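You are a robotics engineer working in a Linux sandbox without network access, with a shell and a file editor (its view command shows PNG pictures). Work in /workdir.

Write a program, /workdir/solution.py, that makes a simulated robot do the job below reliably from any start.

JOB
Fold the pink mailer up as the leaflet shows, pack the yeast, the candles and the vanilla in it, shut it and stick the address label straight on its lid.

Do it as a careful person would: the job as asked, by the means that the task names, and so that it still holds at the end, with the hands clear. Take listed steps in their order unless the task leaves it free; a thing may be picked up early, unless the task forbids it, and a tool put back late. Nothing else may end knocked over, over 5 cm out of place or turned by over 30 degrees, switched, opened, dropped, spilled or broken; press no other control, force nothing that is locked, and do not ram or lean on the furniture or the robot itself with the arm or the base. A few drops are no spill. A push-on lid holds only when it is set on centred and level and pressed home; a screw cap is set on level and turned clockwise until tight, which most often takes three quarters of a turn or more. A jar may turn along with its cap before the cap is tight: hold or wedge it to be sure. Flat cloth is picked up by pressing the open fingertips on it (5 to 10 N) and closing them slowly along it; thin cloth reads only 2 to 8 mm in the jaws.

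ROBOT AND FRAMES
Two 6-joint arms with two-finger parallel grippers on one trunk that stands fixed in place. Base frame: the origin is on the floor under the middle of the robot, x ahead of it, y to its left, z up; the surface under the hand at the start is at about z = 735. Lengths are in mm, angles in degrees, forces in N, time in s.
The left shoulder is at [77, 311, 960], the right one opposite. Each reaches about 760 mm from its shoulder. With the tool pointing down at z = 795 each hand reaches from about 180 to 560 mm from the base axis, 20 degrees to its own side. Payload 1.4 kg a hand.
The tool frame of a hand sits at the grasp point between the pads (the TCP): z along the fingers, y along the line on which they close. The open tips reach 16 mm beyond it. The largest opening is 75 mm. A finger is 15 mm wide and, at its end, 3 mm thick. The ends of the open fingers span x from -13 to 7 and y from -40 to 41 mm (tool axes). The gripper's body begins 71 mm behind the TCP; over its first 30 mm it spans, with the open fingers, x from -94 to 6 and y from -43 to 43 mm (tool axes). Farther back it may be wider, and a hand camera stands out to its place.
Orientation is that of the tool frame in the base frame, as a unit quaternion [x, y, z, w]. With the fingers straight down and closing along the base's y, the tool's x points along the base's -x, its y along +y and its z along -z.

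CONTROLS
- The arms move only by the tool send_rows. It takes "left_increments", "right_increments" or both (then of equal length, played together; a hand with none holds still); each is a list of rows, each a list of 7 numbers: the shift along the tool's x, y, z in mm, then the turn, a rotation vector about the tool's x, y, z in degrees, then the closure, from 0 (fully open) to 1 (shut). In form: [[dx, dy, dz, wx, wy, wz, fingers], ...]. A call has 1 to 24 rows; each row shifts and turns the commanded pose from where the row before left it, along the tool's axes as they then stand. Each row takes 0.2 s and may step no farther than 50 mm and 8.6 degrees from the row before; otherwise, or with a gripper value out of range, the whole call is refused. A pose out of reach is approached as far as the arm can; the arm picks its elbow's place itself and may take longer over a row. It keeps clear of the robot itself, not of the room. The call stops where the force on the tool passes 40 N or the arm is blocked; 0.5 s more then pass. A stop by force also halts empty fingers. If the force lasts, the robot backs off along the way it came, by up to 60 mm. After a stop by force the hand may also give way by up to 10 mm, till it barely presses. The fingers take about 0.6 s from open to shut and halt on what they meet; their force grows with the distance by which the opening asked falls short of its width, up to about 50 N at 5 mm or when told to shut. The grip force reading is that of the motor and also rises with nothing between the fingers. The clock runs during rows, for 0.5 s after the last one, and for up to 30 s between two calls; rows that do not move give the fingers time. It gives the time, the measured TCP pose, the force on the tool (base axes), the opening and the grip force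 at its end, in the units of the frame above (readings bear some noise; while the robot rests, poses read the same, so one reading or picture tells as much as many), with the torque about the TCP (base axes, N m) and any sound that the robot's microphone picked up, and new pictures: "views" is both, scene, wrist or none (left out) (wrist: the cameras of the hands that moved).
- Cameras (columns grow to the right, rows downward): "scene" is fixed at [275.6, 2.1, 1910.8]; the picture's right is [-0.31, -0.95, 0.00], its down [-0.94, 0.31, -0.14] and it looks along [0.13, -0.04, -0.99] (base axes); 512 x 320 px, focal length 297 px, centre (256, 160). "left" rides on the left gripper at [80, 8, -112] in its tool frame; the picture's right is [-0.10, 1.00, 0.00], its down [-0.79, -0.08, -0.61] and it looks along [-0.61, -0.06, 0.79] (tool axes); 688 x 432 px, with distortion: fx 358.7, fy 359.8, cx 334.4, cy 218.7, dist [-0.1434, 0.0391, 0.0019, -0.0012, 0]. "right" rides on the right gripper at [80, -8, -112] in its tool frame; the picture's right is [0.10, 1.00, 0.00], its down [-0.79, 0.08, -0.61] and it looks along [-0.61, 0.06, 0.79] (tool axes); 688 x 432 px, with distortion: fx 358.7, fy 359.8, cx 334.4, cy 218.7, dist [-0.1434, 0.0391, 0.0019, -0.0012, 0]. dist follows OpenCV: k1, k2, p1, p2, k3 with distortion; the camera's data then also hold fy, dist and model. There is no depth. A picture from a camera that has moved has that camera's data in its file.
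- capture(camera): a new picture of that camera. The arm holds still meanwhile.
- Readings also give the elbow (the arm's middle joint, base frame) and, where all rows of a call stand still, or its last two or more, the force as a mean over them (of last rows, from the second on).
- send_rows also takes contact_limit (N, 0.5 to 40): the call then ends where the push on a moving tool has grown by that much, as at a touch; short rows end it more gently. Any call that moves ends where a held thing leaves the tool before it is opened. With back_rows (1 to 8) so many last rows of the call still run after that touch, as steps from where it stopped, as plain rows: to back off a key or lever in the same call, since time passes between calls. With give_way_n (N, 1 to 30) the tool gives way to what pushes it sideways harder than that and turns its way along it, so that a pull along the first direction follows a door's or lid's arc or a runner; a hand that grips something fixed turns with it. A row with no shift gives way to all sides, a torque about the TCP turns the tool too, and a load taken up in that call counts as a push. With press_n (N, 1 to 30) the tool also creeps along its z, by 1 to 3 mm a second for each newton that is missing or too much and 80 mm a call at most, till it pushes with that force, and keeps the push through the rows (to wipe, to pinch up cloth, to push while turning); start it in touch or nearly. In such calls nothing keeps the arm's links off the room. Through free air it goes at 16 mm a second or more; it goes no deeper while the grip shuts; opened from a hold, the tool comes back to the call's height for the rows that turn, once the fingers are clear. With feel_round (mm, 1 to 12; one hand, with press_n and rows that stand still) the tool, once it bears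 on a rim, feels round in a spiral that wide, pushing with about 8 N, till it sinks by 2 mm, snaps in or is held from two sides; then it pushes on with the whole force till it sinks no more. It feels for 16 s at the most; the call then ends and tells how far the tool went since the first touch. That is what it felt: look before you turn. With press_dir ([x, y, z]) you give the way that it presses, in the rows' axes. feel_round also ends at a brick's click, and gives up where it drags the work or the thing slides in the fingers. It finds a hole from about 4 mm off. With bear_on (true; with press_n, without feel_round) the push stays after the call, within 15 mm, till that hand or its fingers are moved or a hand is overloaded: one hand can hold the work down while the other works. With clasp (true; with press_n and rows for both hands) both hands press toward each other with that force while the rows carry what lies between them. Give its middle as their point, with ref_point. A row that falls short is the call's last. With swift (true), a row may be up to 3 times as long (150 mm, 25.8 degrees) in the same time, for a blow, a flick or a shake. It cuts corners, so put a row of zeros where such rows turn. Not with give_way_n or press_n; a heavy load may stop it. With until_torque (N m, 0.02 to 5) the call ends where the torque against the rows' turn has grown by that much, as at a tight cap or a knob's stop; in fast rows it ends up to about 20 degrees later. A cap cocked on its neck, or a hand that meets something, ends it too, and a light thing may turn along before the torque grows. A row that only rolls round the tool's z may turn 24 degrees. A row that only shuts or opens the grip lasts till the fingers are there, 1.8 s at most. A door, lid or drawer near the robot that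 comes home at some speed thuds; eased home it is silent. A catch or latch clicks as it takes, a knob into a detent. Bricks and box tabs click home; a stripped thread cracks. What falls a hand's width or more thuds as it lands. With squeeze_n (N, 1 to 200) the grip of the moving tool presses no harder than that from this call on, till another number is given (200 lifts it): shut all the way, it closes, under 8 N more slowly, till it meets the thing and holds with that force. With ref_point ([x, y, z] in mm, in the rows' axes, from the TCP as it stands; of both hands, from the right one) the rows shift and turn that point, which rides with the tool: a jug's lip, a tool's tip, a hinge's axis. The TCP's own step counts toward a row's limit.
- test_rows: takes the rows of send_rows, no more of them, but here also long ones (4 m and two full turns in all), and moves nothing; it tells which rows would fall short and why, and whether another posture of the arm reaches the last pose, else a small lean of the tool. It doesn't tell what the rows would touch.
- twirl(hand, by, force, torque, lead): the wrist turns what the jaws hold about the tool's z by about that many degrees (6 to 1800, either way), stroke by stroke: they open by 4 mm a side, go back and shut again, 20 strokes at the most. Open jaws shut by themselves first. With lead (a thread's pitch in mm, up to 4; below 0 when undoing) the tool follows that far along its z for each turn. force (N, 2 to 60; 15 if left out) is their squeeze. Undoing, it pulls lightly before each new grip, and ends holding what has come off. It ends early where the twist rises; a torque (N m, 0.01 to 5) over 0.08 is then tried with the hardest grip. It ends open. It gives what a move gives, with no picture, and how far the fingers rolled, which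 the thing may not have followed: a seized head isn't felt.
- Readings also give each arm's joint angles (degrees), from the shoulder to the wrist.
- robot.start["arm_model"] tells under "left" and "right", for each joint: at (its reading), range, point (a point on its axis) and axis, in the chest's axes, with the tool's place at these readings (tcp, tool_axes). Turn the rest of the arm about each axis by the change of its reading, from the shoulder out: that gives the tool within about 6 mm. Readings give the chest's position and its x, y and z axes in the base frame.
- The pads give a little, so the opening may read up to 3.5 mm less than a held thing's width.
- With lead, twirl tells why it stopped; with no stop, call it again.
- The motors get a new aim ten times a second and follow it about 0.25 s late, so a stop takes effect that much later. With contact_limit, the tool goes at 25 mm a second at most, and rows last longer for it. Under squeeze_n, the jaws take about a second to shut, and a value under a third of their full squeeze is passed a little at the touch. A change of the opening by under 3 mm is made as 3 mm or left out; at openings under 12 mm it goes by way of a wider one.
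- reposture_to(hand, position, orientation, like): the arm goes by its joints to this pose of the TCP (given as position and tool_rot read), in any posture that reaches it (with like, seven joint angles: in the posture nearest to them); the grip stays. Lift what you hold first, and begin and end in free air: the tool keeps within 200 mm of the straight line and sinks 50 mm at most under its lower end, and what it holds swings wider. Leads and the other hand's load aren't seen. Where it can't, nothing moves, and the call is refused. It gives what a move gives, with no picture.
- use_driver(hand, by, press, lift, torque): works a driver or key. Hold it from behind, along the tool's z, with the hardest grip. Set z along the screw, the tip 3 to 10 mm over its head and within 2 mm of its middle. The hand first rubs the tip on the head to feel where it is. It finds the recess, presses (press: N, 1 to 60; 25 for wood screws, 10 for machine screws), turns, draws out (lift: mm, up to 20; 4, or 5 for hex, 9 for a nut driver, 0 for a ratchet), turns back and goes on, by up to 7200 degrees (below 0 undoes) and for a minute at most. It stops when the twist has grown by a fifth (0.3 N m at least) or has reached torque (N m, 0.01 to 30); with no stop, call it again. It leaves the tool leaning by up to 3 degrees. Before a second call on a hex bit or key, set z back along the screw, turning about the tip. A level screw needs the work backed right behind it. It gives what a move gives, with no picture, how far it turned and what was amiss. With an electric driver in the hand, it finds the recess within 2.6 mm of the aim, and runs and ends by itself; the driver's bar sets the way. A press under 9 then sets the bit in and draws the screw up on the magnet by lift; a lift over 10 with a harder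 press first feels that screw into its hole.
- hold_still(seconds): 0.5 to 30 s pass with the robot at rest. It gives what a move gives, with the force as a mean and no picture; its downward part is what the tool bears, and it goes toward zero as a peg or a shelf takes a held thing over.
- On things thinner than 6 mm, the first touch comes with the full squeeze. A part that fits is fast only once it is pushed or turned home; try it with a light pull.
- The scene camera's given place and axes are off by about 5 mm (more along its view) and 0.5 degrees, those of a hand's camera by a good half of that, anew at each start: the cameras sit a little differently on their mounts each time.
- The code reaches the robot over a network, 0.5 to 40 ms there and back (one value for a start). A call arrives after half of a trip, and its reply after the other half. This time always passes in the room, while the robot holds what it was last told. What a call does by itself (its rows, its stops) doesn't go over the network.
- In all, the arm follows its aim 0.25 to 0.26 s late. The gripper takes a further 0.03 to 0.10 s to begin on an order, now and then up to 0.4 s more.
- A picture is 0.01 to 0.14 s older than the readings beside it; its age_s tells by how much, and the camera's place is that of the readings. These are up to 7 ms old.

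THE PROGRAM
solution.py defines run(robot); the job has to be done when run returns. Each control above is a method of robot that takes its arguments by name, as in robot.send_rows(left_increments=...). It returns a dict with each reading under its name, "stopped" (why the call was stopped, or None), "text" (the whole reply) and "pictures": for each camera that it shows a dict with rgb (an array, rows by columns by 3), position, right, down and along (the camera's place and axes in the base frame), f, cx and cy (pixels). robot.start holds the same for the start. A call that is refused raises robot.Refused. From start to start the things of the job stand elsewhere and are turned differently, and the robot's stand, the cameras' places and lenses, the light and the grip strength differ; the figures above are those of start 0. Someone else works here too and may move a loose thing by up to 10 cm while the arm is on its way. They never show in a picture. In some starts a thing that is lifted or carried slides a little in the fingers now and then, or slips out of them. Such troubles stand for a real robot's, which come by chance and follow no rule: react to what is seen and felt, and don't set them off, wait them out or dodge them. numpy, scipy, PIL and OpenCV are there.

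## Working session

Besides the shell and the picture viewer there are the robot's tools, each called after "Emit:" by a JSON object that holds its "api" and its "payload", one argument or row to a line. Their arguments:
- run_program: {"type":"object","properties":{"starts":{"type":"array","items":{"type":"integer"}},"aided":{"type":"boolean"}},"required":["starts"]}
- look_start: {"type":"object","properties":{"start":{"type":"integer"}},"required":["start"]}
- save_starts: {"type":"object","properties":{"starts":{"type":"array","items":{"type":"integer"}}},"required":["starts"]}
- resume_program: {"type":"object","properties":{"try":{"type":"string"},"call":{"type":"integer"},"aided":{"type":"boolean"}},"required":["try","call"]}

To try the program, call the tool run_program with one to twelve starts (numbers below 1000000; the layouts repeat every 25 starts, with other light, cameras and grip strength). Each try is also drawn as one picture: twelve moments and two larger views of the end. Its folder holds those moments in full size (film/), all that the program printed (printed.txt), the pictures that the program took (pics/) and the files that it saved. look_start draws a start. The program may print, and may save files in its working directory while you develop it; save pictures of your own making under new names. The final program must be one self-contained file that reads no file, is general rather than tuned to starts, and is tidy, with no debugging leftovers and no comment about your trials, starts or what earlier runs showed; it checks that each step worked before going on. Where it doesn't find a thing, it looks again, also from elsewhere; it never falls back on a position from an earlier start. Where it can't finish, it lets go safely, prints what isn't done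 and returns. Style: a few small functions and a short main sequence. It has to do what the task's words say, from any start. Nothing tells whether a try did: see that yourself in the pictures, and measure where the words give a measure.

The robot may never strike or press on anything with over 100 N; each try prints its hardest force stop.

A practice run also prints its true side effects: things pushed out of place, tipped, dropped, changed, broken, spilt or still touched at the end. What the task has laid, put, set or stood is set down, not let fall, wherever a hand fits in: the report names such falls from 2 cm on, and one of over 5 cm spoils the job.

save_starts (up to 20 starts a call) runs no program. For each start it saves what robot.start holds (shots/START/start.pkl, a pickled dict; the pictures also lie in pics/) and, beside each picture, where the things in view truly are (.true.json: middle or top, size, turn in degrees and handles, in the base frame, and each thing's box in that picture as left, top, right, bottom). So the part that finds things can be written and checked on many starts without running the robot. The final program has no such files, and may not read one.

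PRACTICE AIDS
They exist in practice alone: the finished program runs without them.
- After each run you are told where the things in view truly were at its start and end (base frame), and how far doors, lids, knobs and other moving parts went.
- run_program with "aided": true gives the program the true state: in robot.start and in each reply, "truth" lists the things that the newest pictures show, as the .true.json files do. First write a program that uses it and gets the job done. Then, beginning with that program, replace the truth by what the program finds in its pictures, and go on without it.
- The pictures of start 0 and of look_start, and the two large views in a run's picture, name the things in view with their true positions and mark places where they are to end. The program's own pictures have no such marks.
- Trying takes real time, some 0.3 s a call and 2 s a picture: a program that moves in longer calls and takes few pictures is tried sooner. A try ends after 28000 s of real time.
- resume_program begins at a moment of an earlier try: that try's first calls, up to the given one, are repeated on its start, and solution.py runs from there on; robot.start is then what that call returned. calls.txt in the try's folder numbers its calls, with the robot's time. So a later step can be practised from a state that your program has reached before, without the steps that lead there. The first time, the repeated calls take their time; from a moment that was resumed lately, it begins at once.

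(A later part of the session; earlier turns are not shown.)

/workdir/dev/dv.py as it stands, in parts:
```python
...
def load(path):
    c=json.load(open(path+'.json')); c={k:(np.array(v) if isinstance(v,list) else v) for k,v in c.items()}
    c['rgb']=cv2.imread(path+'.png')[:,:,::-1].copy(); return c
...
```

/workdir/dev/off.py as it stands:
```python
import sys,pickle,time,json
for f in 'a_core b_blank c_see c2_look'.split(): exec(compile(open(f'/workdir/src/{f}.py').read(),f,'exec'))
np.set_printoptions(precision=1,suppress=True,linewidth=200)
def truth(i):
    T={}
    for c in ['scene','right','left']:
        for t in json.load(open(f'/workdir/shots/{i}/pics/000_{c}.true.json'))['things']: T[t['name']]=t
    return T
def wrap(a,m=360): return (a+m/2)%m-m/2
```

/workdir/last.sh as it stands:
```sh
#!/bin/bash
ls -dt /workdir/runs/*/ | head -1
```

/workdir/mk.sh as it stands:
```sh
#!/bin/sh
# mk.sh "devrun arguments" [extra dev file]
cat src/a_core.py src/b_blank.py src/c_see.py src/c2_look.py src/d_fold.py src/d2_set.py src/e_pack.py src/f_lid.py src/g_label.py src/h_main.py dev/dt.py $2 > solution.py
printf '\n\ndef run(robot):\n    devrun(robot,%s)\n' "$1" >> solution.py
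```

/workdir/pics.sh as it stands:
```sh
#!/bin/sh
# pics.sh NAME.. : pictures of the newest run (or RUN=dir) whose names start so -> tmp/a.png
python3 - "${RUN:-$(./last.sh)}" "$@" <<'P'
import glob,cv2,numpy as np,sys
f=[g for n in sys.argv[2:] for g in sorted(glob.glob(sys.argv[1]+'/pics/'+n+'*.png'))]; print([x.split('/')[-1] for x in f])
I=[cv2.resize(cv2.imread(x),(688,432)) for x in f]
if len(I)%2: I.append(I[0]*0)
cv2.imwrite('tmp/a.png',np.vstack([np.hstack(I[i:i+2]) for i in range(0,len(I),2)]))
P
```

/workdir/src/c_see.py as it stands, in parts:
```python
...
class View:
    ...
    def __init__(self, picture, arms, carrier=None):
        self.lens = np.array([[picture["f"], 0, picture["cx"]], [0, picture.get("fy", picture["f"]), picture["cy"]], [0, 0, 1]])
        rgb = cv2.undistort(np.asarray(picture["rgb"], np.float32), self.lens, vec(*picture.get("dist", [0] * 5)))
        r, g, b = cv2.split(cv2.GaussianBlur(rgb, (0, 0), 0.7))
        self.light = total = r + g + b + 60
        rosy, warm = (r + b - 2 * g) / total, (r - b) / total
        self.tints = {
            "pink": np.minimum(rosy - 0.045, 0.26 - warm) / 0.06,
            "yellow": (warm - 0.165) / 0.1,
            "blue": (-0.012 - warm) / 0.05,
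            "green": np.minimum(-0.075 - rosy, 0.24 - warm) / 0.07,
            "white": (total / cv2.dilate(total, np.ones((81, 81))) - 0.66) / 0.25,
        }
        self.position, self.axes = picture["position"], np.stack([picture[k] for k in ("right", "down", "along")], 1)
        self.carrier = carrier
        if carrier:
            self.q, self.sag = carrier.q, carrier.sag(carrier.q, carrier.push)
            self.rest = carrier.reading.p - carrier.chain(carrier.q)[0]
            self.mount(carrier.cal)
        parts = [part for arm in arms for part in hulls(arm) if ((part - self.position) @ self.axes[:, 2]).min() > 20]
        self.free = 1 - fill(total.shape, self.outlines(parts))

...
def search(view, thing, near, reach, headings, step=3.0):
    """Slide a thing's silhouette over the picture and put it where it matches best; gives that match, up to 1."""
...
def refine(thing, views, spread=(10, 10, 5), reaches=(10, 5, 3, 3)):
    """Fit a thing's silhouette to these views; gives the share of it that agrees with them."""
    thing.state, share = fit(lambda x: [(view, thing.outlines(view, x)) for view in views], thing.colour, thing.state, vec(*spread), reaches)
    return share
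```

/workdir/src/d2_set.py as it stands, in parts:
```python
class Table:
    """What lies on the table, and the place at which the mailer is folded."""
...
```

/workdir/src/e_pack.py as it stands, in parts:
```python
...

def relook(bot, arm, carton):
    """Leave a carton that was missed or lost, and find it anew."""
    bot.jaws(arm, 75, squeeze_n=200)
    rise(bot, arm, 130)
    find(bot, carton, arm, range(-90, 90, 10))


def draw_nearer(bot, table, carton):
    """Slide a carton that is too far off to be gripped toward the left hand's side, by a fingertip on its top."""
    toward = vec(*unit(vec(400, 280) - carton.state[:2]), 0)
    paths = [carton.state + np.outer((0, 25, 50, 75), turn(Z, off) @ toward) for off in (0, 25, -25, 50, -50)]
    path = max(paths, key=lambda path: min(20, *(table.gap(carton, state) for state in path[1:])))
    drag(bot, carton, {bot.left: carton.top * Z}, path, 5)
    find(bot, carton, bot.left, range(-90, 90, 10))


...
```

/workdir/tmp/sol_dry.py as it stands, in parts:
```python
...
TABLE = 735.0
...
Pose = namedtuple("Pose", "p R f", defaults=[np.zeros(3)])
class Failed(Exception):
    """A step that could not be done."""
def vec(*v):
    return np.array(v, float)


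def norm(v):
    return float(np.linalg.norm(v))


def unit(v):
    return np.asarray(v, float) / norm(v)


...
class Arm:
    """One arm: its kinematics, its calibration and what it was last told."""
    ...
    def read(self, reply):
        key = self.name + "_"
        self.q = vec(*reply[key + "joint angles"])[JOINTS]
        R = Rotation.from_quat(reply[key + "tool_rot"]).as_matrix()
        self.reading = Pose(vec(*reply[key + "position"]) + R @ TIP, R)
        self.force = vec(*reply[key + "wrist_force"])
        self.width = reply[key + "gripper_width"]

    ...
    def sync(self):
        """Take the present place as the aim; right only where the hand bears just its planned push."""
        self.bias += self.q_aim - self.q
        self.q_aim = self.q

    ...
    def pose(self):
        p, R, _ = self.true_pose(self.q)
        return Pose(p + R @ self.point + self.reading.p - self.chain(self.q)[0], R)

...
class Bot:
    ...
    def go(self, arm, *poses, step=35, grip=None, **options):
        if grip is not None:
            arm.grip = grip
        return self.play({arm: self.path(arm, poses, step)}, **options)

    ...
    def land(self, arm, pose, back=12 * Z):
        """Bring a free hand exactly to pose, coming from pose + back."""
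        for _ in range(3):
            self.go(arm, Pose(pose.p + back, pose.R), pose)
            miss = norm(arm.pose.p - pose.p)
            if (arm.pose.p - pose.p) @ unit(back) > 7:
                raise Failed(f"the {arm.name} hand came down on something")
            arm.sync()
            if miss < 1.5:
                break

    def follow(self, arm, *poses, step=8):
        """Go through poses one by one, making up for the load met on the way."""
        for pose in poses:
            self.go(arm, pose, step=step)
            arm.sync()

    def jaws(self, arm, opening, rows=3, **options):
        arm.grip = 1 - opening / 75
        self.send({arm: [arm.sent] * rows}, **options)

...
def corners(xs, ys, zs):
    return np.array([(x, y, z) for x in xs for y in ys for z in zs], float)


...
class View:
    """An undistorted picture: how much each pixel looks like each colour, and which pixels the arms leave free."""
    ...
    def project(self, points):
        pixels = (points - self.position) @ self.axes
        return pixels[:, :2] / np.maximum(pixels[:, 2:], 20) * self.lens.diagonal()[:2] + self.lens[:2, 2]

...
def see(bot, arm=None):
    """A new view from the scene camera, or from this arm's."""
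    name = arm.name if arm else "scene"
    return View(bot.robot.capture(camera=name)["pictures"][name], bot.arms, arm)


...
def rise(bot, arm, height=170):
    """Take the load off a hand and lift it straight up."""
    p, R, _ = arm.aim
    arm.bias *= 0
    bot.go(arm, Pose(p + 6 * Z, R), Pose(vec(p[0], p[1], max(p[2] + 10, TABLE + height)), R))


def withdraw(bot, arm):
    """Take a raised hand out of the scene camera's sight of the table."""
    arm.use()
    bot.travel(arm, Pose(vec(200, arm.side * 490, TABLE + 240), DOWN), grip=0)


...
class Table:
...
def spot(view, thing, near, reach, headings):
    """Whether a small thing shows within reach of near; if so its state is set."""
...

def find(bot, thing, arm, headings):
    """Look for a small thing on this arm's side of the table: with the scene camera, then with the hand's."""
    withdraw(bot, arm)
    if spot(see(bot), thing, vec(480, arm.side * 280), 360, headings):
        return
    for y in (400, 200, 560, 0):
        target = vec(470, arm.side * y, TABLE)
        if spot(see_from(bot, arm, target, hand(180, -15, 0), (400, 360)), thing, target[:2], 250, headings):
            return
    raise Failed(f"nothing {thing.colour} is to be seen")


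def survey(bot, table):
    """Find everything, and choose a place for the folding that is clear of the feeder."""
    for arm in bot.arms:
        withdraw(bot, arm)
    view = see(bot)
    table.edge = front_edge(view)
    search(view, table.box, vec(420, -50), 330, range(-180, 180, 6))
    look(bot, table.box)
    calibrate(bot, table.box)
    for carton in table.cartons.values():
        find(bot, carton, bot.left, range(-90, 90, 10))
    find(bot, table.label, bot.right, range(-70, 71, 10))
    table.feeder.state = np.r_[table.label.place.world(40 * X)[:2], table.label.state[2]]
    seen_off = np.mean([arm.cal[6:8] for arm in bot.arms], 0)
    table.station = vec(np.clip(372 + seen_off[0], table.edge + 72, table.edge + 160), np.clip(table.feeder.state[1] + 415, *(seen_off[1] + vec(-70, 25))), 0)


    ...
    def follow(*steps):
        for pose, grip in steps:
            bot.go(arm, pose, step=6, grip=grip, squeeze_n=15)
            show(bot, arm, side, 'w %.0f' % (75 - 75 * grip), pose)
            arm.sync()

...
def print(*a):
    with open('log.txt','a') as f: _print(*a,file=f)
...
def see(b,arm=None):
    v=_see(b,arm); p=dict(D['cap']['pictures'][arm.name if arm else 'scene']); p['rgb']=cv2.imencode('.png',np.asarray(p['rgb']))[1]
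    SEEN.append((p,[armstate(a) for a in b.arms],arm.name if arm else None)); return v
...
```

Emit:
{"api": "run_program", "payload": {
  "starts": [1,14,10],
  "aided": true
}}

```text
start 1: the program ran to its end; ended at 276 s after 204 calls; force stops 0; side effects: none; picture: runs/077_start1/film.png
truly, at the start (base frame, mm): pink mailer middle [391.0, -69.0, 736.0], turned -83.0 degrees; yeast middle [578.0, 170.0, 745.0], turned 99.0 degrees; pink mailer inside top [395.0, -68.0, 738.0], turned -83.0 degrees; candles middle [449.0, 262.0, 744.0], turned 11.0 degrees; vanilla middle [396.0, 413.0, 744.0], turned -90.0 degrees; address label middle [490.0, -453.0, 810.0], turned -80.0 degrees; pink mailer left inner wall middle [367.0, 138.0, 736.0], turned to 0.0 degrees (shut 90.0, open 0.0); pink mailer left wall top middle [372.0, 101.0, 736.0], turned to 0.0 degrees (shut 90.0, open 0.0); pink mailer left front ear middle [283.0, 42.0, 736.0], turned to -0.0 degrees (shut 90.0, open 0.0); pink mailer left outer wall middle [376.0, 63.0, 736.0], turned to 0.0 degrees (shut 90.0, open 0.0); pink mailer left back ear middle [471.0, 64.0, 736.0], turned to 0.0 degrees (shut 90.0, open 0.0); pink mailer right inner wall middle [415.0, -276.0, 736.0], turned to 0.0 degrees (shut 90.0, open 0.0); label feeder middle [530.0, -446.0, 772.0], turned -80.0 degrees; pink mailer front wall middle [296.0, -80.0, 736.0], turned to 0.0 degrees (shut 90.0, open 0.0); pink mailer right front ear middle [311.0, -202.0, 736.0], turned to -0.0 degrees (shut 90.0, open 0.0); pink mailer right wall top middle [411.0, -239.0, 736.0], turned to 0.0 degrees (shut 90.0, open 0.0)
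truly, at the end (base frame, mm): pink mailer middle [384.0, -34.0, 737.0], turned -89.0 degrees; yeast middle [516.0, 295.0, 745.0], turned 90.0 degrees; pink mailer inside top [388.0, -34.0, 738.0], turned -89.0 degrees; candles middle [402.0, 296.0, 744.0], turned 90.0 degrees; vanilla middle [396.0, 413.0, 744.0], turned -90.0 degrees; address label middle [490.0, -453.0, 810.0], turned -80.0 degrees; label feeder middle [530.0, -446.0, 772.0], turned -80.0 degrees; pink mailer right inner wall middle [389.0, -242.0, 737.0], turned to 0.0 degrees (shut 90.0, open 0.0); pink mailer right wall top middle [388.0, -205.0, 737.0], turned to 0.0 degrees (shut 90.0, open 0.0); pink mailer right front ear middle [292.0, -159.0, 737.0], turned to 0.0 degrees (shut 90.0, open 0.0); pink mailer left inner wall middle [379.0, 174.0, 737.0], turned to 0.0 degrees (shut 90.0, open 0.0)
truly, parts that move: pink mailer left inner wall turns from 90 (shut) to 0 (open) degrees: 0 at the start, 0 to 0 on the way, 0 at the end; pink mailer left wall top turns from 90 (shut) to 0 (open) degrees: 0 at the start, 0 to 0.1 on the way, 0.1 at the end; pink mailer left front ear turns from 90 (shut) to 0 (open) degrees: -0 at the start, -0 to -0 on the way, 0 at the end; pink mailer left outer wall turns from 90 (shut) to 0 (open) degrees: 0 at the start, 0 to 0 on the way, -0 at the end; pink mailer left back ear turns from 90 (shut) to 0 (open) degrees: 0 at the start, 0 to 0 on the way, 0 at the end; pink mailer right inner wall turns from 90 (shut) to 0 (open) degrees: 0 at the start, 0 to 0 on the way, 0 at the end; pink mailer front wall turns from 90 (shut) to 0 (open) degrees: 0 at the start, 0 to 0 on the way, 0 at the end; pink mailer right front ear turns from 90 (shut) to 0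 (open) degrees: -0 at the start, -0 to -0 on the way, 0 at the end

start 14: the program ran to its end; ended at 315 s after 233 calls; force stops 0; side effects: none; picture: runs/077_start14/film.png
truly, at the start (base frame, mm): pink mailer middle [420.0, -182.0, 736.0], turned -102.0 degrees; yeast middle [336.0, 168.0, 745.0], turned -173.0 degrees; pink mailer inside top [424.0, -183.0, 738.0], turned -102.0 degrees; candles middle [621.0, 150.0, 744.0], turned -17.0 degrees; vanilla middle [368.0, 313.0, 744.0], turned -98.0 degrees; address label middle [408.0, -504.0, 810.0], turned -72.0 degrees; pink mailer left front ear middle [352.0, -43.0, 736.0], turned to -0.0 degrees (shut 90.0, open 0.0); pink mailer left inner wall middle [462.0, 21.0, 736.0], turned to 0.0 degrees (shut 90.0, open 0.0); pink mailer left wall top middle [454.0, -15.0, 736.0], turned to 0.0 degrees (shut 90.0, open 0.0); pink mailer left outer wall middle [447.0, -52.0, 736.0], turned to 0.0 degrees (shut 90.0, open 0.0); pink mailer front wall middle [326.0, -163.0, 736.0], turned to 0.0 degrees (shut 90.0, open 0.0); pink mailer right front ear middle [302.0, -283.0, 736.0], turned to -0.0 degrees (shut 90.0, open 0.0); pink mailer right outer wall middle [393.0, -313.0, 736.0], turned to 0.0 degrees (shut 90.0, open 0.0); pink mailer left back ear middle [537.0, -82.0, 736.0], turned to 0.0 degrees (shut 90.0, open 0.0); pink mailer right wall top middle [385.0, -350.0, 736.0], turned to 0.0 degrees (shut 90.0, open 0.0); pink mailer back wall middle [514.0, -202.0, 736.0], turned to -0.0 degrees (shut 90.0, open 0.0)
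truly, at the end (base frame, mm): pink mailer middle [381.0, -72.0, 737.0], turned -91.0 degrees; yeast middle [511.0, 252.0, 745.0], turned -88.0 degrees; pink mailer inside top [385.0, -72.0, 738.0], turned -91.0 degrees; candles middle [399.0, 328.0, 744.0], turned -90.0 degrees; vanilla middle [405.0, 253.0, 744.0], turned -90.0 degrees; address label middle [408.0, -504.0, 810.0], turned -72.0 degrees; label feeder middle [446.0, -492.0, 772.0], turned -72.0 degrees; pink mailer right inner wall middle [377.0, -280.0, 737.0], turned to -0.0 degrees (shut 90.0, open 0.0); pink mailer right wall top middle [378.0, -243.0, 737.0], turned to 0.0 degrees (shut 90.0, open 0.0); pink mailer right front ear middle [284.0, -192.0, 737.0], turned to 0.0 degrees (shut 90.0, open 0.0); pink mailer right outer wall middle [378.0, -205.0, 736.0], turned to -0.0 degrees (shut 90.0, open 0.0)
truly, parts that move: pink mailer left front ear turns from 90 (shut) to 0 (open) degrees: -0 at the start, -0 to -0 on the way, 0 at the end; pink mailer left inner wall turns from 90 (shut) to 0 (open) degrees: 0 at the start, 0 to 0 on the way, 0 at the end; pink mailer left wall top turns from 90 (shut) to 0 (open) degrees: 0 at the start, 0 to 0.1 on the way, 0.1 at the end; pink mailer left outer wall turns from 90 (shut) to 0 (open) degrees: 0 at the start, 0 to 0 on the way, 0 at the end; pink mailer front wall turns from 90 (shut) to 0 (open) degrees: 0 at the start, 0 to 0 on the way, 0 at the end; pink mailer right front ear turns from 90 (shut) to 0 (open) degrees: -0 at the start, -0 to -0 on the way, 0 at the end; pink mailer right outer wall turns from 90 (shut) to 0 (open) degrees: 0 at the start, 0 to 0 on the way, -0 at the end; pink mailer left back ear turns from 90 (shut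) to 0 (open) degrees: 0 at the start, 0 to 0 on the way, 0 at the end

start 10: the program ran to its end; ended at 212 s after 163 calls; force stops 0; side effects: none; picture: runs/077_start10/film.png
truly, at the start (base frame, mm): pink mailer middle [457.0, -227.0, 736.0], turned 28.0 degrees; yeast middle [320.0, 173.0, 745.0], turned -141.0 degrees; pink mailer inside top [455.0, -223.0, 738.0], turned 28.0 degrees; candles middle [419.0, 194.0, 744.0], turned 1.0 degrees; vanilla middle [576.0, 197.0, 744.0], turned 154.0 degrees; address label middle [385.0, -492.0, 810.0], turned -118.0 degrees; pink mailer left back ear middle [305.0, -201.0, 736.0], turned to 0.0 degrees (shut 90.0, open 0.0); pink mailer left outer wall middle [340.0, -290.0, 736.0], turned to 0.0 degrees (shut 90.0, open 0.0); pink mailer left wall top middle [307.0, -308.0, 736.0], turned to 0.0 degrees (shut 90.0, open 0.0); pink mailer left inner wall middle [274.0, -325.0, 736.0], turned to 0.0 degrees (shut 90.0, open 0.0); pink mailer back wall middle [412.0, -142.0, 736.0], turned to -0.0 degrees (shut 90.0, open 0.0); pink mailer left lid wing middle [268.0, -112.0, 736.0], turned to 0.0 degrees (shut 90.0, open 0.0); pink mailer left front ear middle [394.0, -368.0, 736.0], turned to -0.0 degrees (shut 90.0, open 0.0); pink mailer lid middle [367.0, -59.0, 736.0], turned to -0.0 degrees (shut 90.0, open 0.0); pink mailer front wall middle [503.0, -311.0, 736.0], turned to 0.0 degrees (shut 90.0, open 0.0); pink mailer right back ear middle [520.0, -85.0, 736.0], turned to 0.0 degrees (shut 90.0, open 0.0)
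truly, at the end (base frame, mm): pink mailer middle [457.0, -227.0, 736.0], turned 28.0 degrees; yeast middle [320.0, 173.0, 745.0], turned -141.0 degrees; pink mailer inside top [455.0, -223.0, 738.0], turned 28.0 degrees; candles middle [407.0, 254.0, 744.0], turned 91.0 degrees; vanilla middle [508.0, 253.0, 744.0], turned 90.0 degrees; address label middle [385.0, -492.0, 810.0], turned -118.0 degrees; pink mailer left inner wall middle [274.0, -325.0, 736.0], turned to 0.0 degrees (shut 90.0, open 0.0); label feeder middle [421.0, -511.0, 772.0], turned -118.0 degrees; pink mailer left wall top middle [307.0, -308.0, 736.0], turned to 0.0 degrees (shut 90.0, open 0.0); pink mailer left front ear middle [394.0, -368.0, 736.0], turned to -0.0 degrees (shut 90.0, open 0.0); pink mailer left outer wall middle [340.0, -290.0, 736.0], turned to 0.0 degrees (shut 90.0, open 0.0); pink mailer left back ear middle [305.0, -201.0, 736.0], turned to 0.0 degrees (shut 90.0, open 0.0); pink mailer front wall middle [503.0, -311.0, 736.0], turned to 0.0 degrees (shut 90.0, open 0.0)
truly, parts that move: pink mailer left back ear turns from 90 (shut) to 0 (open) degrees: 0 at the start, 0 to 0 on the way, 0 at the end; pink mailer left outer wall turns from 90 (shut) to 0 (open) degrees: 0 at the start, 0 to 0 on the way, 0 at the end; pink mailer left wall top turns from 90 (shut) to 0 (open) degrees: 0 at the start, 0 to 0 on the way, 0 at the end; pink mailer left inner wall turns from 90 (shut) to 0 (open) degrees: 0 at the start, 0 to 0 on the way, 0 at the end; pink mailer back wall turns from 90 (shut) to 0 (open) degrees: -0 at the start, -0 to -0 on the way, -0 at the end; pink mailer left lid wing turns from 90 (shut) to 0 (open) degrees: 0 at the start, 0 to 0 on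 the way, 0 at the end; pink mailer left front ear turns from 90 (shut) to 0 (open) degrees: -0 at the start, -0 to -0 on the way, -0 at the end; pink mailer lid turns from 90 (shut) to 0 (open) degrees: -0 at the start, -0 to -0 on the way, -0 at the end
FAILED clear_station the yellow carton could not be moved aside
```

```bash
cd /workdir; for d in $(ls -dt runs/*/ | head -3); do echo $d; cat $d/log.txt | cut -c1-200; done
```

```text
runs/077_start14/
== survey  resume call 1  t=0
#4 look1 [ 415.5 -174.4  -11.6] off [-4.5  7.6  0.4]  
#32 look2 [ 415.5 -174.5  -11.6] off [-4.5  7.5  0.4]  
cal left 8 0.80 [-0.5 -0.7  0.8 -0.3  0.6  1.9 -6.4  6.3  2.9  2.1 -5.1  2.5 -0.   0.1 -0.1]
#67 look3 [ 415.5 -174.5  -11.6] off [0. 0. 0.]  
cal right 11 0.85 [ 0.2 -1.6  1.5  2.4  1.4  0.9 13.3  9.3 -0.1 -4.1  5.3  2.4  0.2 -0.2 -0.1]
edge 240 station [375.4 -62.2   0. ]
  #75 found yeast est [330.4 176.9 -81.9] off [1.6 2.1] 0.7 z 745.0 tilt 0 w 74.9 inbox [-154.9  324.9] -71
  #75 found candles est [617.4 157.3  73.4] off [ 3.4 -1.7] -0.0 z 744.0 tilt 0 w 74.9 inbox [127.6 366.5] 85
  #75 found vanilla est [362.3 322.6  -8.8] off [2.5 2.4] -1.2 z 744.0 tilt 0 w 74.9 inbox [-153.8  473.4] 4
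  #75 found address label est [ 406.  -496.8   17.6] off [ 0.  -0.3] -0.9 z 810.0 tilt 0 w 74.9 inbox [  55.2 -317.5] 30
== clear_station  resume call 76  t=91
move green [362.3 322.6  -8.8] 20 [395.  262.8   0. ]
  #78 seen vanilla est [356.6 322.2  -8.3] off [-3.1  2.1] -0.7 z 744.0 tilt 0 w 74.9 inbox [-153.8  473.4] 4
  #81 lifted vanilla est [356.6 322.2  -8.3] off [-0.1  2.1] -0.7 z 755.0 tilt 1 w 45.2 inbox [-156.7  472.7] 4
  #89 put vanilla est [356.6 322.2  -8.3] off [-40.6  61.8] -8.7 z 744.0 tilt 0 w 52.3 inbox [-105.1  422.4] 12
move yellow [330.4 176.9 -81.9] 35 [495.  262.8   0. ]
  #93 seen yeast est [325.8 181.7 -83.5] off [-3.   6.8] -1.0 z 745.0 tilt 0 w 74.9 inbox [-154.9  324.9] -71
  #97 lifted yeast est [325.8 181.7 -83.5] off [-2.   5.9] -3.0 z 759.0 tilt 1 w 49.9 inbox [-156.1  325.7] -69
  #105 put yeast est [325.8 181.7 -83.5] off [-177.4  -78.5] -86.0 z 745.0 tilt 0 w 55.8 inbox [ -1.2 443.4] 14
  #110 slide l tip 597,159,21 err 4,-0,3 F 4,-1,5 w 0.0 M416,-174 y-12 t0
  #111 slide l tip 568,160,21 err 0,-1,1 F 3,-0,4 w 0.0 M416,-174 y-12 t0
  #112 slide l tip 543,164,22 err 1,0,1 F 2,-1,5 w 0.0 M416,-174 y-12 t0
move blue [542.9 164.3  73.4] 5 [385.  337.8   0. ]
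  #120 seen candles est [536.3 166.5  72.2] off [-3.7  2. ] -1.2 z 744.0 tilt 0 w 74.9 inbox [ 54. 357.] 85
  #125 lifted candles est [536.3 166.5  72.2] off [-1.6 -2. ] -1.2 z 756.0 tilt 0 w 40.6 inbox [ 51.2 360.5] 85
  #133 put candles est [536.3 166.5  72.2] off [ 145.6 -168.9] 71.8 z 744.0 tilt 0 w 47.6 inbox [-126.6  494.5] 12
== bring_to_station  resume call 136  t=175
#136 look4 [ 415.5 -174.5  -11.6] off [0. 0. 0.]  
  #143 slide r tip 382,-246,6 err 6,-7,3 F 2,-4,10 w 0.0 M392,-143 y-11 t0
  #144 slide r tip 346,-188,6 err -2,-0,0 F 3,-3,9 w 0.0 M354,-89 y-9 t0
  #145 slide r tip 344,-175,5 err -1,-6,-1 F -1,-6,15 w 0.0 M350,-77 y-7 t0
  #146 slide r tip 346,-172,5 err -18,-8,-0 F -5,-4,20 w 0.0 M353,-74 y-7 t0
  #147 slide r tip 350,-174,5 err -36,-4,-0 F -9,-3,18 w 0.0 M355,-73 y-7 t0
  #148 slide r tip 397,-168,4 err 11,2,-0 F -8,-4,16 w 0.0 M389,-69 y-2 t0
  #149 slide r tip 396,-166,6 err 10,4,1 F -4,-2,17 w 0.0 M389,-69 y-2 t0
  #150 slide r tip 396,-167,6 err 10,3,-0 F -6,-3,17 w 0.0 M389,-69 y-2 t0
  #151 slide r tip 396,-167,6 err 10,3,1 F -2,-2,14 w 0.0 M389,-69 y-2 t0
#157 look5 [389.5 -67.4  -2.4] off [ 0.8  1.3 -0.9]  
  #164 slide r tip 376,-170,7 err -0,-1,4 F 4,-2,11 w 0.0 M379,-66 y-2 t0
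  #165 slide r tip 375,-170,6 err -1,-1,-1 F 2,-2,13 w 0.0 M378,-66 y-2 t0
  #166 slide r tip 375,-170,6 err -2,0,-0 F 1,-3,13 w 0.0 M376,-65 y-1 t0
#172 look6 [376.2 -63.1  -1.1] off [ 0.6  1.6 -0.5]  
== recalibrate  resume call 173  t=236
#201 look7 [376.3 -63.1  -1.1] off [ 0.6  1.6 -0.6]  
cal left 9 0.87 [-0.6 -1.2  0.8  0.3  0.3  1.9 -3.8  6.8  0.5  2.  -5.4  2.2 -0.2  0.2 -0.1]
#233 look8 [376.3 -63.2  -1.1] off [-0. -0.  0.]  
cal right 10 0.87 [ 0.  -1.2  1.6  2.2  1.5  0.6 12.7 11.   1.5 -4.1  5.6  2.1  0.3 -0.2 -0. ]
== break_creases  resume call 234  t=315
END t=315 M376,-63 y-1 t0
runs/077_start1/
== survey  resume call 1  t=0
#4 look1 [394.4 -67.3   6.5] off [ 3.4  1.7 -0.5]  
#36 look2 [394.4 -67.3   6.5] off [ 3.4  1.7 -0.5]  
cal left 10 0.88 [-0.7 -0.9 -0.1  2.6 -2.9  0.2 12.9  7.  -3.7 -1.3 -0.7  2.4 -0.3  0.2 -0.1]
#71 look3 [394.4 -67.4   6.5] off [-0. -0.  0.]  
cal right 11 0.88 [-0.2 -1.1  0.8  3.2 -0.6  0.8 19.9  0.6 -2.4 -7.3  0.5  7.6  0.2  0.1  0.1]
edge 300 station [388.4 -27.4   0. ]
  #79 found yeast est [580.3 167.8   9.8] off [-3.2 -2.1] 1.3 z 745.0 tilt 0 w 75.0 inbox [214.7 214.4] 2
  #79 found candles est [452.5 259.3 -79.4] off [-3.  -3.8] 0.1 z 744.0 tilt 0 w 75.0 inbox [ 97.9 321.5] -86
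  #79 found vanilla est [398.8 409.7  -0.8] off [-5.  -4.9] -0.3 z 744.0 tilt 0 w 75.0 inbox [ 63.7 477.8] -7
  #79 found address label est [ 494.6 -448.6    9. ] off [4.8 3.6] -0.4 z 810.0 tilt 0 w 75.0 inbox [  51.5 -393.2] 3
== clear_station  resume call 80  t=100
move blue [452.5 259.3 -79.4] 35 [405.  297.6   0. ]
  #82 seen candles est [451.8 265.3 -80.1] off [-3.6  2.2] -0.6 z 744.0 tilt 0 w 75.0 inbox [ 97.9 321.5] -86
  #87 lifted candles est [451.8 265.3 -80.1] off [-0.6  4.1] 0.4 z 757.0 tilt 1 w 40.6 inbox [ 94.7 319.8] -87
  #95 put candles est [451.8 265.3 -80.1] off [ 43.1 -32.3] -79.6 z 744.0 tilt 0 w 47.7 inbox [ 55.4 360.9] -7
move yellow [580.3 167.8   9.8] 35 [515.  297.6   0. ]
  #99 seen yeast est [579.4 171.8   8.9] off [-4.2  1.9] 0.4 z 745.0 tilt 0 w 74.7 inbox [214.7 214.4] 2
move yellow [580.5 167.8   9.7] 35 [515.  297.6   0. ]
  #108 seen yeast est [580.1 171.5   9. ] off [-3.5  1.6] 0.6 z 745.0 tilt 0 w 74.7 inbox [214.7 214.4] 2
  #113 lifted yeast est [580.1 171.5   9. ] off [-0.5 -0.4] 0.6 z 747.0 tilt 2 w 49.0 inbox [212.  216.8] 2
  #121 put yeast est [580.1 171.5   9. ] off [  57.4 -123.9] 9.6 z 745.0 tilt 0 w 56.1 inbox [168.4 346.1] -7
== bring_to_station  resume call 124  t=163
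#124 look4 [394.4 -67.3   6.5] off [0. 0. 0.]  
  #131 slide r tip 392,-163,5 err 3,-6,2 F 3,-4,9 w 0.0 M391,-57 y4 t0
  #132 slide r tip 382,-140,5 err 1,-3,0 F 3,-4,10 w 0.0 M389,-37 y1 t0
  #133 slide r tip 379,-136,5 err -2,1,-0 F 2,-4,9 w 0.0 M388,-32 y0 t0
  #134 slide r tip 379,-136,4 err -2,1,0 F 1,-3,12 w 0.0 M388,-32 y0 t0
#140 look5 [387.1 -32.7   1.3] off [-0.6 -0.4  0.8]  
== recalibrate  resume call 141  t=190
#172 look6 [387.1 -32.8   1.3] off [-0.6 -0.5  0.8]  
cal left 10 0.87 [-0.8 -0.9  0.3  2.2 -2.9  0.  13.6  5.9 -1.8 -1.3 -0.5  2.4 -0.2  0.2 -0.1]
#204 look7 [387.1 -32.8   1.3] off [ 0. -0.  0.]  
cal right 10 0.89 [-0.3 -0.9  0.9  2.9 -0.7  0.6 20.  -0.4 -0.8 -7.1  0.3  7.3  0.2  0.1  0.1]
== break_creases  resume call 205  t=276
END t=276 M387,-33 y1 t0
runs/077_start10/
== survey  resume call 1  t=0
#4 look1 [ 481.3 -228.8  118.2] off [24.3 -1.8  0.2]  
#32 look2 [ 481.2 -228.8  118.2] off [24.2 -1.8  0.2]  
cal left 8 0.85 [ 0.3 -0.7 -0.8  0.5  2.2  1.  21.1 -2.9 -3.1  0.2  1.9  3.3 -0.1 -0.1 -0.1]
#67 look3 [ 481.2 -228.8  118.2] off [ 0. -0. -0.]  
cal right 11 0.86 [-0.2 -1.5  0.6 -1.   0.2 -2.6 21.8  0.8 -0.1 -3.4 -0.8 -0.  -0.1  0.1 -0.3]
edge 264 station [393.5 -71.1   0. ]
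  #75 found yeast est [340.2 175.8 -51. ] off [-2.9  5.1] -0.2 z 745.0 tilt 0 w 75.0 inbox [417.5 -66.8] 11
  #75 found candles est [443.5 194.4 -88.2] off [1.5 2.4] 0.6 z 744.0 tilt 0 w 75.0 inbox [ 389.6 -164.1] -27
  #75 found vanilla est [602.8 199.5  61.3] off [3.8 4. ] -2.8 z 744.0 tilt 0 w 75.0 inbox [ 318.5 -304.1] -54
  #75 found address label est [ 408.6 -499.5  -28.9] off [-1.4 -5.4] -1.1 z 810.0 tilt 0 w 75.0 inbox [-200.2  188. ] 34
== clear_station  resume call 76  t=90
move green [602.8 199.5  61.3] 35 [529.  253.9   0. ]
  #78 seen vanilla est [597.8 195.1  63.5] off [-1.1 -0.4] -0.6 z 744.0 tilt 0 w 75.0 inbox [ 318.5 -304.1] -54
  #81 lifted vanilla est [597.8 195.1  63.5] off [ 3.9 -2.4] 0.4 z 750.0 tilt 1 w 45.3 inbox [ 322.6 -300.7] -55
  #89 put vanilla est [597.8 195.1  63.5] off [ 67.1 -56.2] 63.4 z 744.0 tilt 0 w 52.4 inbox [ 399.9 -270.4] 62
move blue [443.5 194.4 -88.2] 35 [429.  253.9   0. ]
  #93 seen candles est [442.9 197.3 -90.1] off [1.  5.3] -1.3 z 744.0 tilt 0 w 75.0 inbox [ 389.6 -164.1] -27
  #98 lifted candles est [442.9 197.3 -90.1] off [5.  4.3] -1.3 z 755.0 tilt 1 w 40.6 inbox [ 392.3 -161. ] -27
  #106 put candles est [442.9 197.3 -90.1] off [ 13.2 -54.7] 88.7 z 744.0 tilt 0 w 47.7 inbox [ 448.2 -181.7] 63
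move yellow [340.2 175.8 -51. ] 35 [629.  253.9   0. ]
move yellow [340.2 175.8 -51. ] 35 [629.  253.9   0. ]
move yellow [340.2 175.9 -51. ] 35 [629.  253.9   0. ]
move yellow [340.1 175.8 -51. ] 35 [629.  253.9   0. ]
move yellow [340.2 175.9 -51.1] 35 [629.  253.9   0. ]
move yellow [340.2 175.8 -51. ] 35 [629.  253.9   0. ]
move yellow [340.2 175.8 -51. ] 35 [629.  253.9   0. ]
move yellow [340.2 175.9 -50.9] 35 [629.  253.9   0. ]
FAILED clear_station #163 the yellow carton could not be moved aside ['clear_station', 'set_aside'] M481,-229 y118 t0
```

```bash
cd /workdir; for d in runs/077*; do echo $d; ls -l --time-style=full-iso $d | awk '{print $7,$9}' | sort | sed -n '2p;$p'; done; cat runs/077_start10/calls.txt | sed -n '108,125p'; ls runs/077_start10/pics | tail -20 | tr '\n' ' '
```

```text
runs/077_start1
00:00:00.000000000 calls.txt
14:16:42.227258178 film
runs/077_start10
00:00:00.000000000 calls.txt
14:15:01.479262703 film
runs/077_start14
00:00:00.000000000 calls.txt
14:18:39.447252914 film
108 139.8 s send_rows
109 140.8 s hold_still
110 140.9 s capture
111 142.1 s send_rows
112 143.0 s send_rows
113 146.0 s send_rows
114 146.0 s capture
115 149.3 s send_rows
116 150.3 s hold_still
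117 150.3 s capture
118 151.6 s send_rows
119 152.5 s send_rows
120 155.5 s send_rows
121 155.5 s capture
122 158.8 s send_rows
123 159.8 s hold_still
124 159.8 s capture
125 161.0 s send_rows
154_left.json 154_left.png 159_scene.json 159_scene.png 162_left.json 162_left.png 167_scene.json 167_scene.png 170_left.json 170_left.png 174_scene.json 174_scene.png 177_left.json 177_left.png 181_scene.json 181_scene.png 184_left.json 184_left.png 188_scene.json 188_scene.png 
```

```bash
cd /workdir; RUN=runs/077_start10 ./pics.sh 154_left 159_scene
```

```text
['154_left.png', '159_scene.png']
```

View /workdir/tmp/a.png

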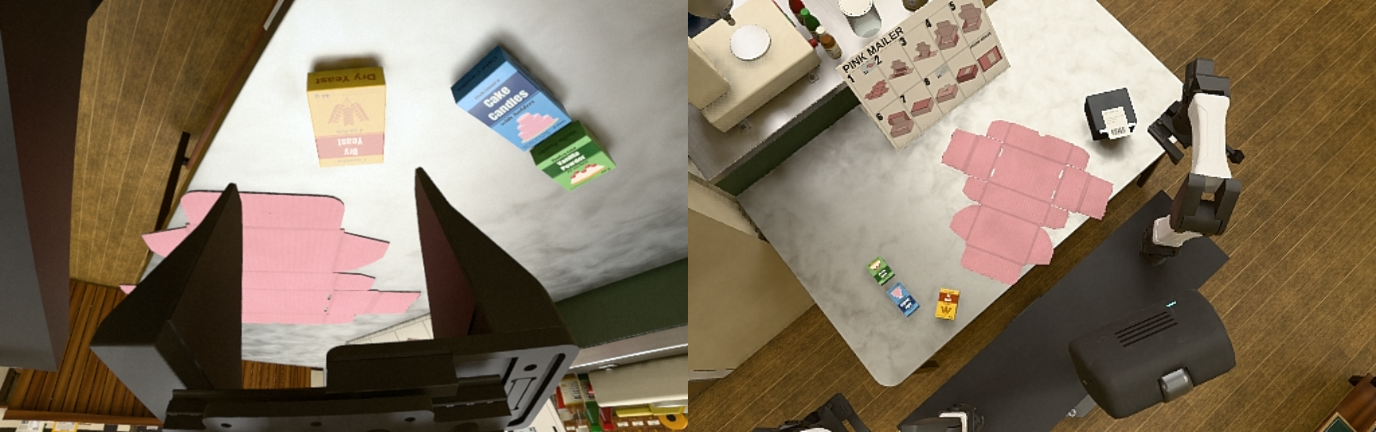

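```bash
cd /workdir; cat > tmp/wb.py <<'E'
exec(open('dev/off.py').read())
for i in range(25):
    st=pickle.load(open(f'shots/{i}/start.pkl','rb')); arms=[Arm(n,st) for n in('left','right')]; o=[]
    for c in('scene','left','right'):
        p=st['pictures'][c]; v=View(p,arms)
        rgb=cv2.undistort(np.asarray(p['rgb'],np.float32),v.lens,vec(*p.get('dist',[0]*5)))
        P=corners(np.arange(320,650,8),np.arange(-500,450,8),(735,)); z=(P-v.position)@v.axes[:,2]; uv=v.project(P[z>50]).round().astype(int)
        uv=uv[(uv[:,0]>0)&(uv[:,1]>0)&(uv[:,0]<rgb.shape[1])&(uv[:,1]<rgb.shape[0])]
        k=(v.free[uv[:,1],uv[:,0]]>0)&(v.tints['pink'][uv[:,1],uv[:,0]]<0); uv=uv[k]
        if len(uv)<30: o.append(' '*44); continue
        r,g,b=cv2.GaussianBlur(rgb,(0,0),.7)[uv[:,1],uv[:,0]].T; t=r+g+b+60
        o.append('%4d w%5.2f%5.2f%5.2f r%5.2f%5.2f%5.2f L%3.0f'%(len(uv),*np.percentile((r-b)/t,[10,50,90]),*np.percentile((r+b-2*g)/t,[10,50,90]),np.median(t)))
    print('%2d'%i,' | '.join(o))
E
python3 tmp/wb.py
```

```text
 0 2618 w 0.05 0.08 0.09 r-0.01-0.00 0.00 L448 |  956 w 0.00 0.01 0.05 r-0.03-0.01-0.00 L753 | 1831 w 0.02 0.08 0.13 r-0.05-0.02-0.01 L323
 1 2522 w 0.03 0.04 0.07 r-0.01-0.01-0.00 L606 | 1543 w 0.02 0.03 0.06 r-0.03-0.02-0.01 L560 | 1073 w 0.01 0.02 0.08 r-0.03-0.01-0.01 L641
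 2 2568 w 0.04 0.06 0.17 r-0.06-0.03-0.02 L406 | 1397 w 0.04 0.05 0.23 r-0.05-0.01-0.01 L740 | 1960 w 0.05 0.10 0.14 r-0.05-0.02-0.01 L347
 3 2404 w 0.03 0.05 0.08 r-0.02-0.01-0.00 L458 |  914 w 0.03 0.03 0.07 r-0.03-0.02-0.01 L555 | 1228 w 0.01 0.06 0.09 r-0.02-0.02-0.01 L430
 4 1771 w 0.05 0.07 0.08 r-0.02-0.02-0.01 L444 | 1620 w 0.03 0.06 0.12 r-0.04-0.02-0.01 L445 | 1301 w 0.04 0.08 0.13 r-0.04-0.02-0.01 L369
 5 1015 w 0.00 0.04 0.05 r-0.02-0.02-0.00 L454 | 1495 w 0.01 0.02 0.06 r-0.03-0.02-0.01 L469 | 1415 w 0.02 0.07 0.11 r-0.04-0.02-0.01 L350
 6 2246 w 0.03 0.04 0.05 r-0.01-0.01-0.01 L546 | 1447 w 0.02 0.03 0.03 r-0.01-0.01-0.00 L749 | 1231 w 0.04 0.09 0.12 r-0.04-0.02-0.01 L310
 7 3122 w 0.02 0.04 0.06 r-0.01-0.01-0.00 L573 | 1189 w 0.02 0.03 0.04 r-0.01-0.01-0.00 L651 |  593 w-0.01 0.03 0.06 r-0.02-0.01-0.00 L484
 8 2570 w 0.02 0.05 0.08 r-0.03-0.03-0.02 L405 | 1281 w 0.03 0.04 0.04 r-0.02-0.02-0.02 L713 | 1286 w 0.04 0.10 0.13 r-0.04-0.03-0.01 L277
 9 2925 w 0.04 0.07 0.09 r-0.02-0.01-0.01 L416 | 1277 w 0.02 0.03 0.04 r-0.03-0.02-0.02 L651 | 1248 w 0.03 0.11 0.14 r-0.03-0.02-0.01 L343
10 2299 w 0.03 0.04 0.06 r-0.02-0.02-0.01 L531 | 1585 w-0.00 0.01 0.05 r-0.02-0.01-0.01 L735 | 1549 w 0.00 0.09 0.12 r-0.04-0.02 0.00 L423
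11 1876 w 0.02 0.05 0.07 r-0.02-0.01-0.00 L440 | 1420 w 0.07 0.08 0.12 r-0.03-0.00 0.00 L449 |  912 w 0.05 0.06 0.10 r-0.02-0.01-0.00 L445
12 2601 w 0.04 0.06 0.09 r-0.03-0.01-0.00 L651 | 1434 w 0.03 0.04 0.08 r-0.03-0.02-0.02 L547 | 1012 w 0.04 0.06 0.10 r-0.03-0.01-0.01 L455
13 1811 w 0.03 0.05 0.22 r-0.05-0.02-0.02 L510 | 1553 w 0.04 0.07 0.15 r-0.05-0.03-0.02 L426 | 1341 w 0.03 0.08 0.11 r-0.04-0.03-0.02 L411
14  701 w 0.05 0.07 0.09 r-0.01-0.01-0.00 L471 | 1640 w 0.04 0.07 0.14 r-0.05-0.02-0.02 L461 | 1351 w 0.05 0.08 0.15 r-0.02-0.01-0.01 L440
15 2703 w 0.04 0.05 0.07 r-0.02-0.01-0.01 L539 | 1393 w 0.03 0.03 0.16 r-0.05-0.01-0.01 L678 | 1075 w 0.03 0.10 0.14 r-0.06-0.03-0.02 L368
16 1797 w 0.05 0.06 0.09 r-0.03-0.02-0.01 L723 | 1437 w 0.06 0.07 0.11 r-0.03-0.02-0.01 L486 | 1119 w 0.02 0.05 0.09 r-0.02-0.01-0.01 L532
17 2154 w 0.03 0.04 0.07 r-0.02-0.01-0.01 L549 | 1246 w 0.06 0.07 0.12 r-0.06-0.01 0.00 L527 | 1163 w 0.01 0.04 0.08 r-0.02-0.01 0.00 L511
18 2334 w 0.03 0.04 0.06 r-0.03-0.03-0.02 L519 | 1244 w 0.02 0.04 0.09 r-0.03-0.01-0.01 L618 | 1272 w 0.02 0.06 0.11 r-0.03-0.01-0.00 L381
19 1927 w 0.04 0.06 0.25 r-0.05-0.02-0.01 L461 | 1721 w 0.02 0.04 0.14 r-0.04-0.02-0.01 L481 | 1322 w 0.02 0.08 0.12 r-0.04-0.02-0.01 L328
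20 2707 w 0.02 0.04 0.18 r-0.04-0.01-0.01 L580 | 1431 w 0.04 0.05 0.22 r-0.03-0.01-0.00 L678 | 1719 w 0.02 0.07 0.10 r-0.04-0.03-0.01 L378
21 1560 w 0.02 0.04 0.07 r-0.02-0.02-0.02 L528 | 1325 w 0.04 0.06 0.10 r-0.02-0.01-0.01 L519 | 1716 w 0.03 0.09 0.14 r-0.03-0.01-0.00 L364
22 1893 w 0.00 0.02 0.05 r-0.03-0.02-0.01 L456 | 1709 w 0.02 0.04 0.13 r-0.05-0.02-0.01 L431 | 1374 w 0.00 0.05 0.08 r-0.04-0.02-0.01 L374
23 2544 w 0.04 0.06 0.22 r-0.06-0.03-0.02 L436 | 1317 w 0.04 0.04 0.22 r-0.04-0.01-0.01 L636 | 1194 w 0.04 0.10 0.13 r-0.05-0.03-0.02 L298
24 2479 w 0.04 0.05 0.06 r-0.02-0.02-0.01 L537 | 1337 w 0.02 0.03 0.15 r-0.04-0.02-0.02 L796 | 1466 w 0.04 0.09 0.13 r-0.08-0.02-0.01 L367
```

```bash
cd /workdir; python3 - <<'E'
s=open('src/c_see.py').read()
old=s[s.index("        rosy, warm = (r + b"):s.index('''            "white":''')]
new='''        matt = np.minimum(total, 450)  # brightness beyond this is mostly glare, which has no colour
        rosy, warm, orange = (r + b - 2 * g) / matt, (r - b) / matt, (r - b) / total
        self.tints = {
            "pink": np.minimum(rosy - 0.045, 0.26 - orange) / 0.06,
            "yellow": (warm - 0.165) / 0.1,
            "blue": (-0.012 - warm) / 0.05,
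            "green": np.minimum(-0.085 - rosy, 0.24 - orange) / 0.07,
'''
open('src/c_see.py','w').write(s.replace(old,new))
E
cat > tmp/fs.py <<'E'
exec(open('dev/off.py').read()); exec(open('src/d2_set.py').read())
for i in range(25):
    st=pickle.load(open(f'shots/{i}/start.pkl','rb')); arms=[Arm(n,st) for n in('left','right')]; o=[]; T=truth(i); t=Table(); v=View(st['pictures']['scene'],arms)
    search(v,t.box,vec(420,-50),330,range(-180,180,6)); sh=refine(t.box,[v]); off=t.box.state[:2]-T['pink mailer']['centre'][:2]; o.append('box %.2f %5.1f'%(sh,wrap(t.box.state[2]-T['pink mailer']['yaw']-90)))
    for n,c in t.cartons.items():
        s=search(v,c,vec(480,280),360,range(-90,90,10)); sh=refine(c,[v],reaches=(5,3,3))
        o.append('%s %.2f %.2f %3.0f'%(n[:3],s,sh,norm(c.state[:2]-off-T[n]['centre'][:2])))
    print(i,' | '.join(o))
E
python3 tmp/fs.py
```

```text
0 box 1.00  -0.4 | yea 0.72 1.00   3 | can 0.61 0.94   3 | van 0.66 1.00   2
1 box 1.00  -0.4 | yea 0.83 1.00   4 | can 0.24 0.00 183 | van 0.44 0.57   5
2 box 0.89   0.4 | yea 0.83 1.00   4 | can 0.71 1.00   2 | van 0.67 1.00   4
3 box 0.99  -0.6 | yea 0.70 0.93   2 | can 0.52 0.70   3 | van 0.23 0.00  44
4 box 1.00  -0.6 | yea 0.41 0.53 188 | can 0.60 1.00   4 | van 0.34 0.47   4
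5 box 1.00  -1.3 | yea 0.49 0.54 492 | can 0.25 0.00 298 | van 0.24 0.00 455
6 box 0.99   0.3 | yea 0.81 1.00   1 | can 0.68 1.00   1 | van 0.50 0.80   0
7 box 1.00   0.2 | yea 0.80 1.00   3 | can 0.65 0.87   3 | van 0.67 0.93   2
8 box 0.97  -0.3 | yea 0.83 1.00   4 | can 0.75 1.00   5 | van 0.62 1.00   5
9 box 0.97   0.8 | yea 0.75 1.00   2 | can 0.72 1.00   4 | van 0.70 0.93   5
10 box 0.94   0.2 | yea 0.82 1.00   2 | can 0.74 1.00   2 | van 0.69 0.90   4
11 box 0.94  -0.4 | yea 0.42 0.23 307 | can 0.64 1.00   3 | van 0.24 0.00 114
12 box 0.96  -0.2 | yea 0.27 0.38 423 | can 0.45 0.53   4 | van 0.34 0.13   1
13 box 1.00   0.4 | yea 0.35 0.17 334 | can 0.38 0.57   4 | van 0.25 0.33  13
14 box 0.97   0.4 | yea 0.44 0.30 194 | can 0.24 0.00 333 | van 0.25 0.00 235
15 box 1.00  -0.8 | yea 0.76 0.90   1 | can 0.62 0.90   2 | van 0.65 0.77   3
16 box 1.00   0.2 | yea 0.36 0.50 196 | can 0.25 0.00 251 | van 0.24 0.00 144
17 box 0.99   0.9 | yea 0.73 1.00   3 | can 0.29 0.17  32 | van 0.21 0.00 110
18 box 0.90   0.4 | yea 0.61 0.87   2 | can 0.28 0.00 417 | van 0.24 0.00 428
19 box 0.99  -0.3 | yea 0.35 0.39 186 | can 0.28 0.60   8 | van 0.23 0.00 194
20 box 0.98  -0.2 | yea 0.78 1.00   1 | can 0.69 0.97   3 | van 0.69 0.80   4
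21 box 0.99   0.7 | yea 0.46 0.62 309 | can 0.56 0.87   2 | van 0.23 0.00 239
22 box 0.88  -0.8 | yea 0.47 0.48 199 | can 0.61 1.00   3 | van 0.24 0.00 108
23 box 0.99  -0.0 | yea 0.80 1.00   2 | can 0.70 1.00   2 | van 0.67 1.00   1
24 box 0.99  -0.6 | yea 0.81 1.00   5 | can 0.72 1.00   7 | van 0.70 0.90   5
```

```bash
cd /workdir; python3 - <<'E'
s=open('src/a_core.py').read()
old=s[s.index("        for _ in range(3):\n            self.go(arm, Pose(pose.p + back"):s.index("    def follow(")]
new='''        for allowed in (14, 8, 5):
            self.go(arm, Pose(pose.p + back, pose.R), pose)
            miss = arm.pose.p - pose.p
            if miss @ unit(back) > allowed:
                raise Failed(f"the {arm.name} hand came down on something")
            arm.sync()
            if norm(miss) < 1.5:
                break

'''
open('src/a_core.py','w').write(s.replace(old,new))
s=open('src/d2_set.py').read()
s=s.replace('''def find(bot, thing, arm, headings):
    """Look for a small thing on this arm's side of the table: with the scene camera, then with the hand's."""
    withdraw(bot, arm)
    if spot(see(bot), thing, vec(480, arm.side * 280), 360, headings):
        return
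''','''def find(bot, table, thing):
    """Look for a carton or the label: with the scene camera, then with that of the hand on its side."""
    arm, y, headings = (bot.right, -450, range(-70, 71, 10)) if thing is table.label else (bot.left, 220, range(-90, 90, 10))
    withdraw(bot, arm)
    if spot(see(bot), thing, vec(table.edge + 290, y), 280, headings):
        return
''')
s=s.replace("vec(470, arm.side * y, TABLE)","vec(table.edge + 250, arm.side * y, TABLE)").replace("target[:2], 250, headings","target[:2], 230, headings")
s=s.replace('''    for carton in table.cartons.values():
        find(bot, carton, bot.left, range(-90, 90, 10))
    find(bot, table.label, bot.right, range(-70, 71, 10))
''','''    for thing in (*table.cartons.values(), table.label):
        find(bot, table, thing)
''')
open('src/d2_set.py','w').write(s)
s=open('src/e_pack.py').read()
s=s.replace("def relook(bot, arm, carton):","def relook(bot, table, carton):").replace("relook(bot, arm, carton)","relook(bot, table, carton)")
s=s.replace('''    bot.jaws(arm, 75, squeeze_n=200)
    rise(bot, arm, 130)
    find(bot, carton, arm, range(-90, 90, 10))''','''    bot.jaws(bot.left, 75, squeeze_n=200)
    rise(bot, bot.left, 130)
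    find(bot, table, carton)''').replace("find(bot, carton, bot.left, range(-90, 90, 10))","find(bot, table, carton)")
open('src/e_pack.py','w').write(s)
E
grep -n "find(" src/*.py; sh mk.sh ""; cp solution.py tmp/sol_dry.py; python3 dev/dry2.py 10; sh mk.sh "truth=True"
```

```text
src/d2_set.py:33:def find(bot, table, thing):
src/d2_set.py:56:        find(bot, table, thing)
src/e_pack.py:70:    find(bot, table, carton)
src/e_pack.py:79:    find(bot, table, carton)
## 10 t=1073 calls 669 pics 114 edge 264 station [372. -70.   0.] views 7 10 9 10
   
```

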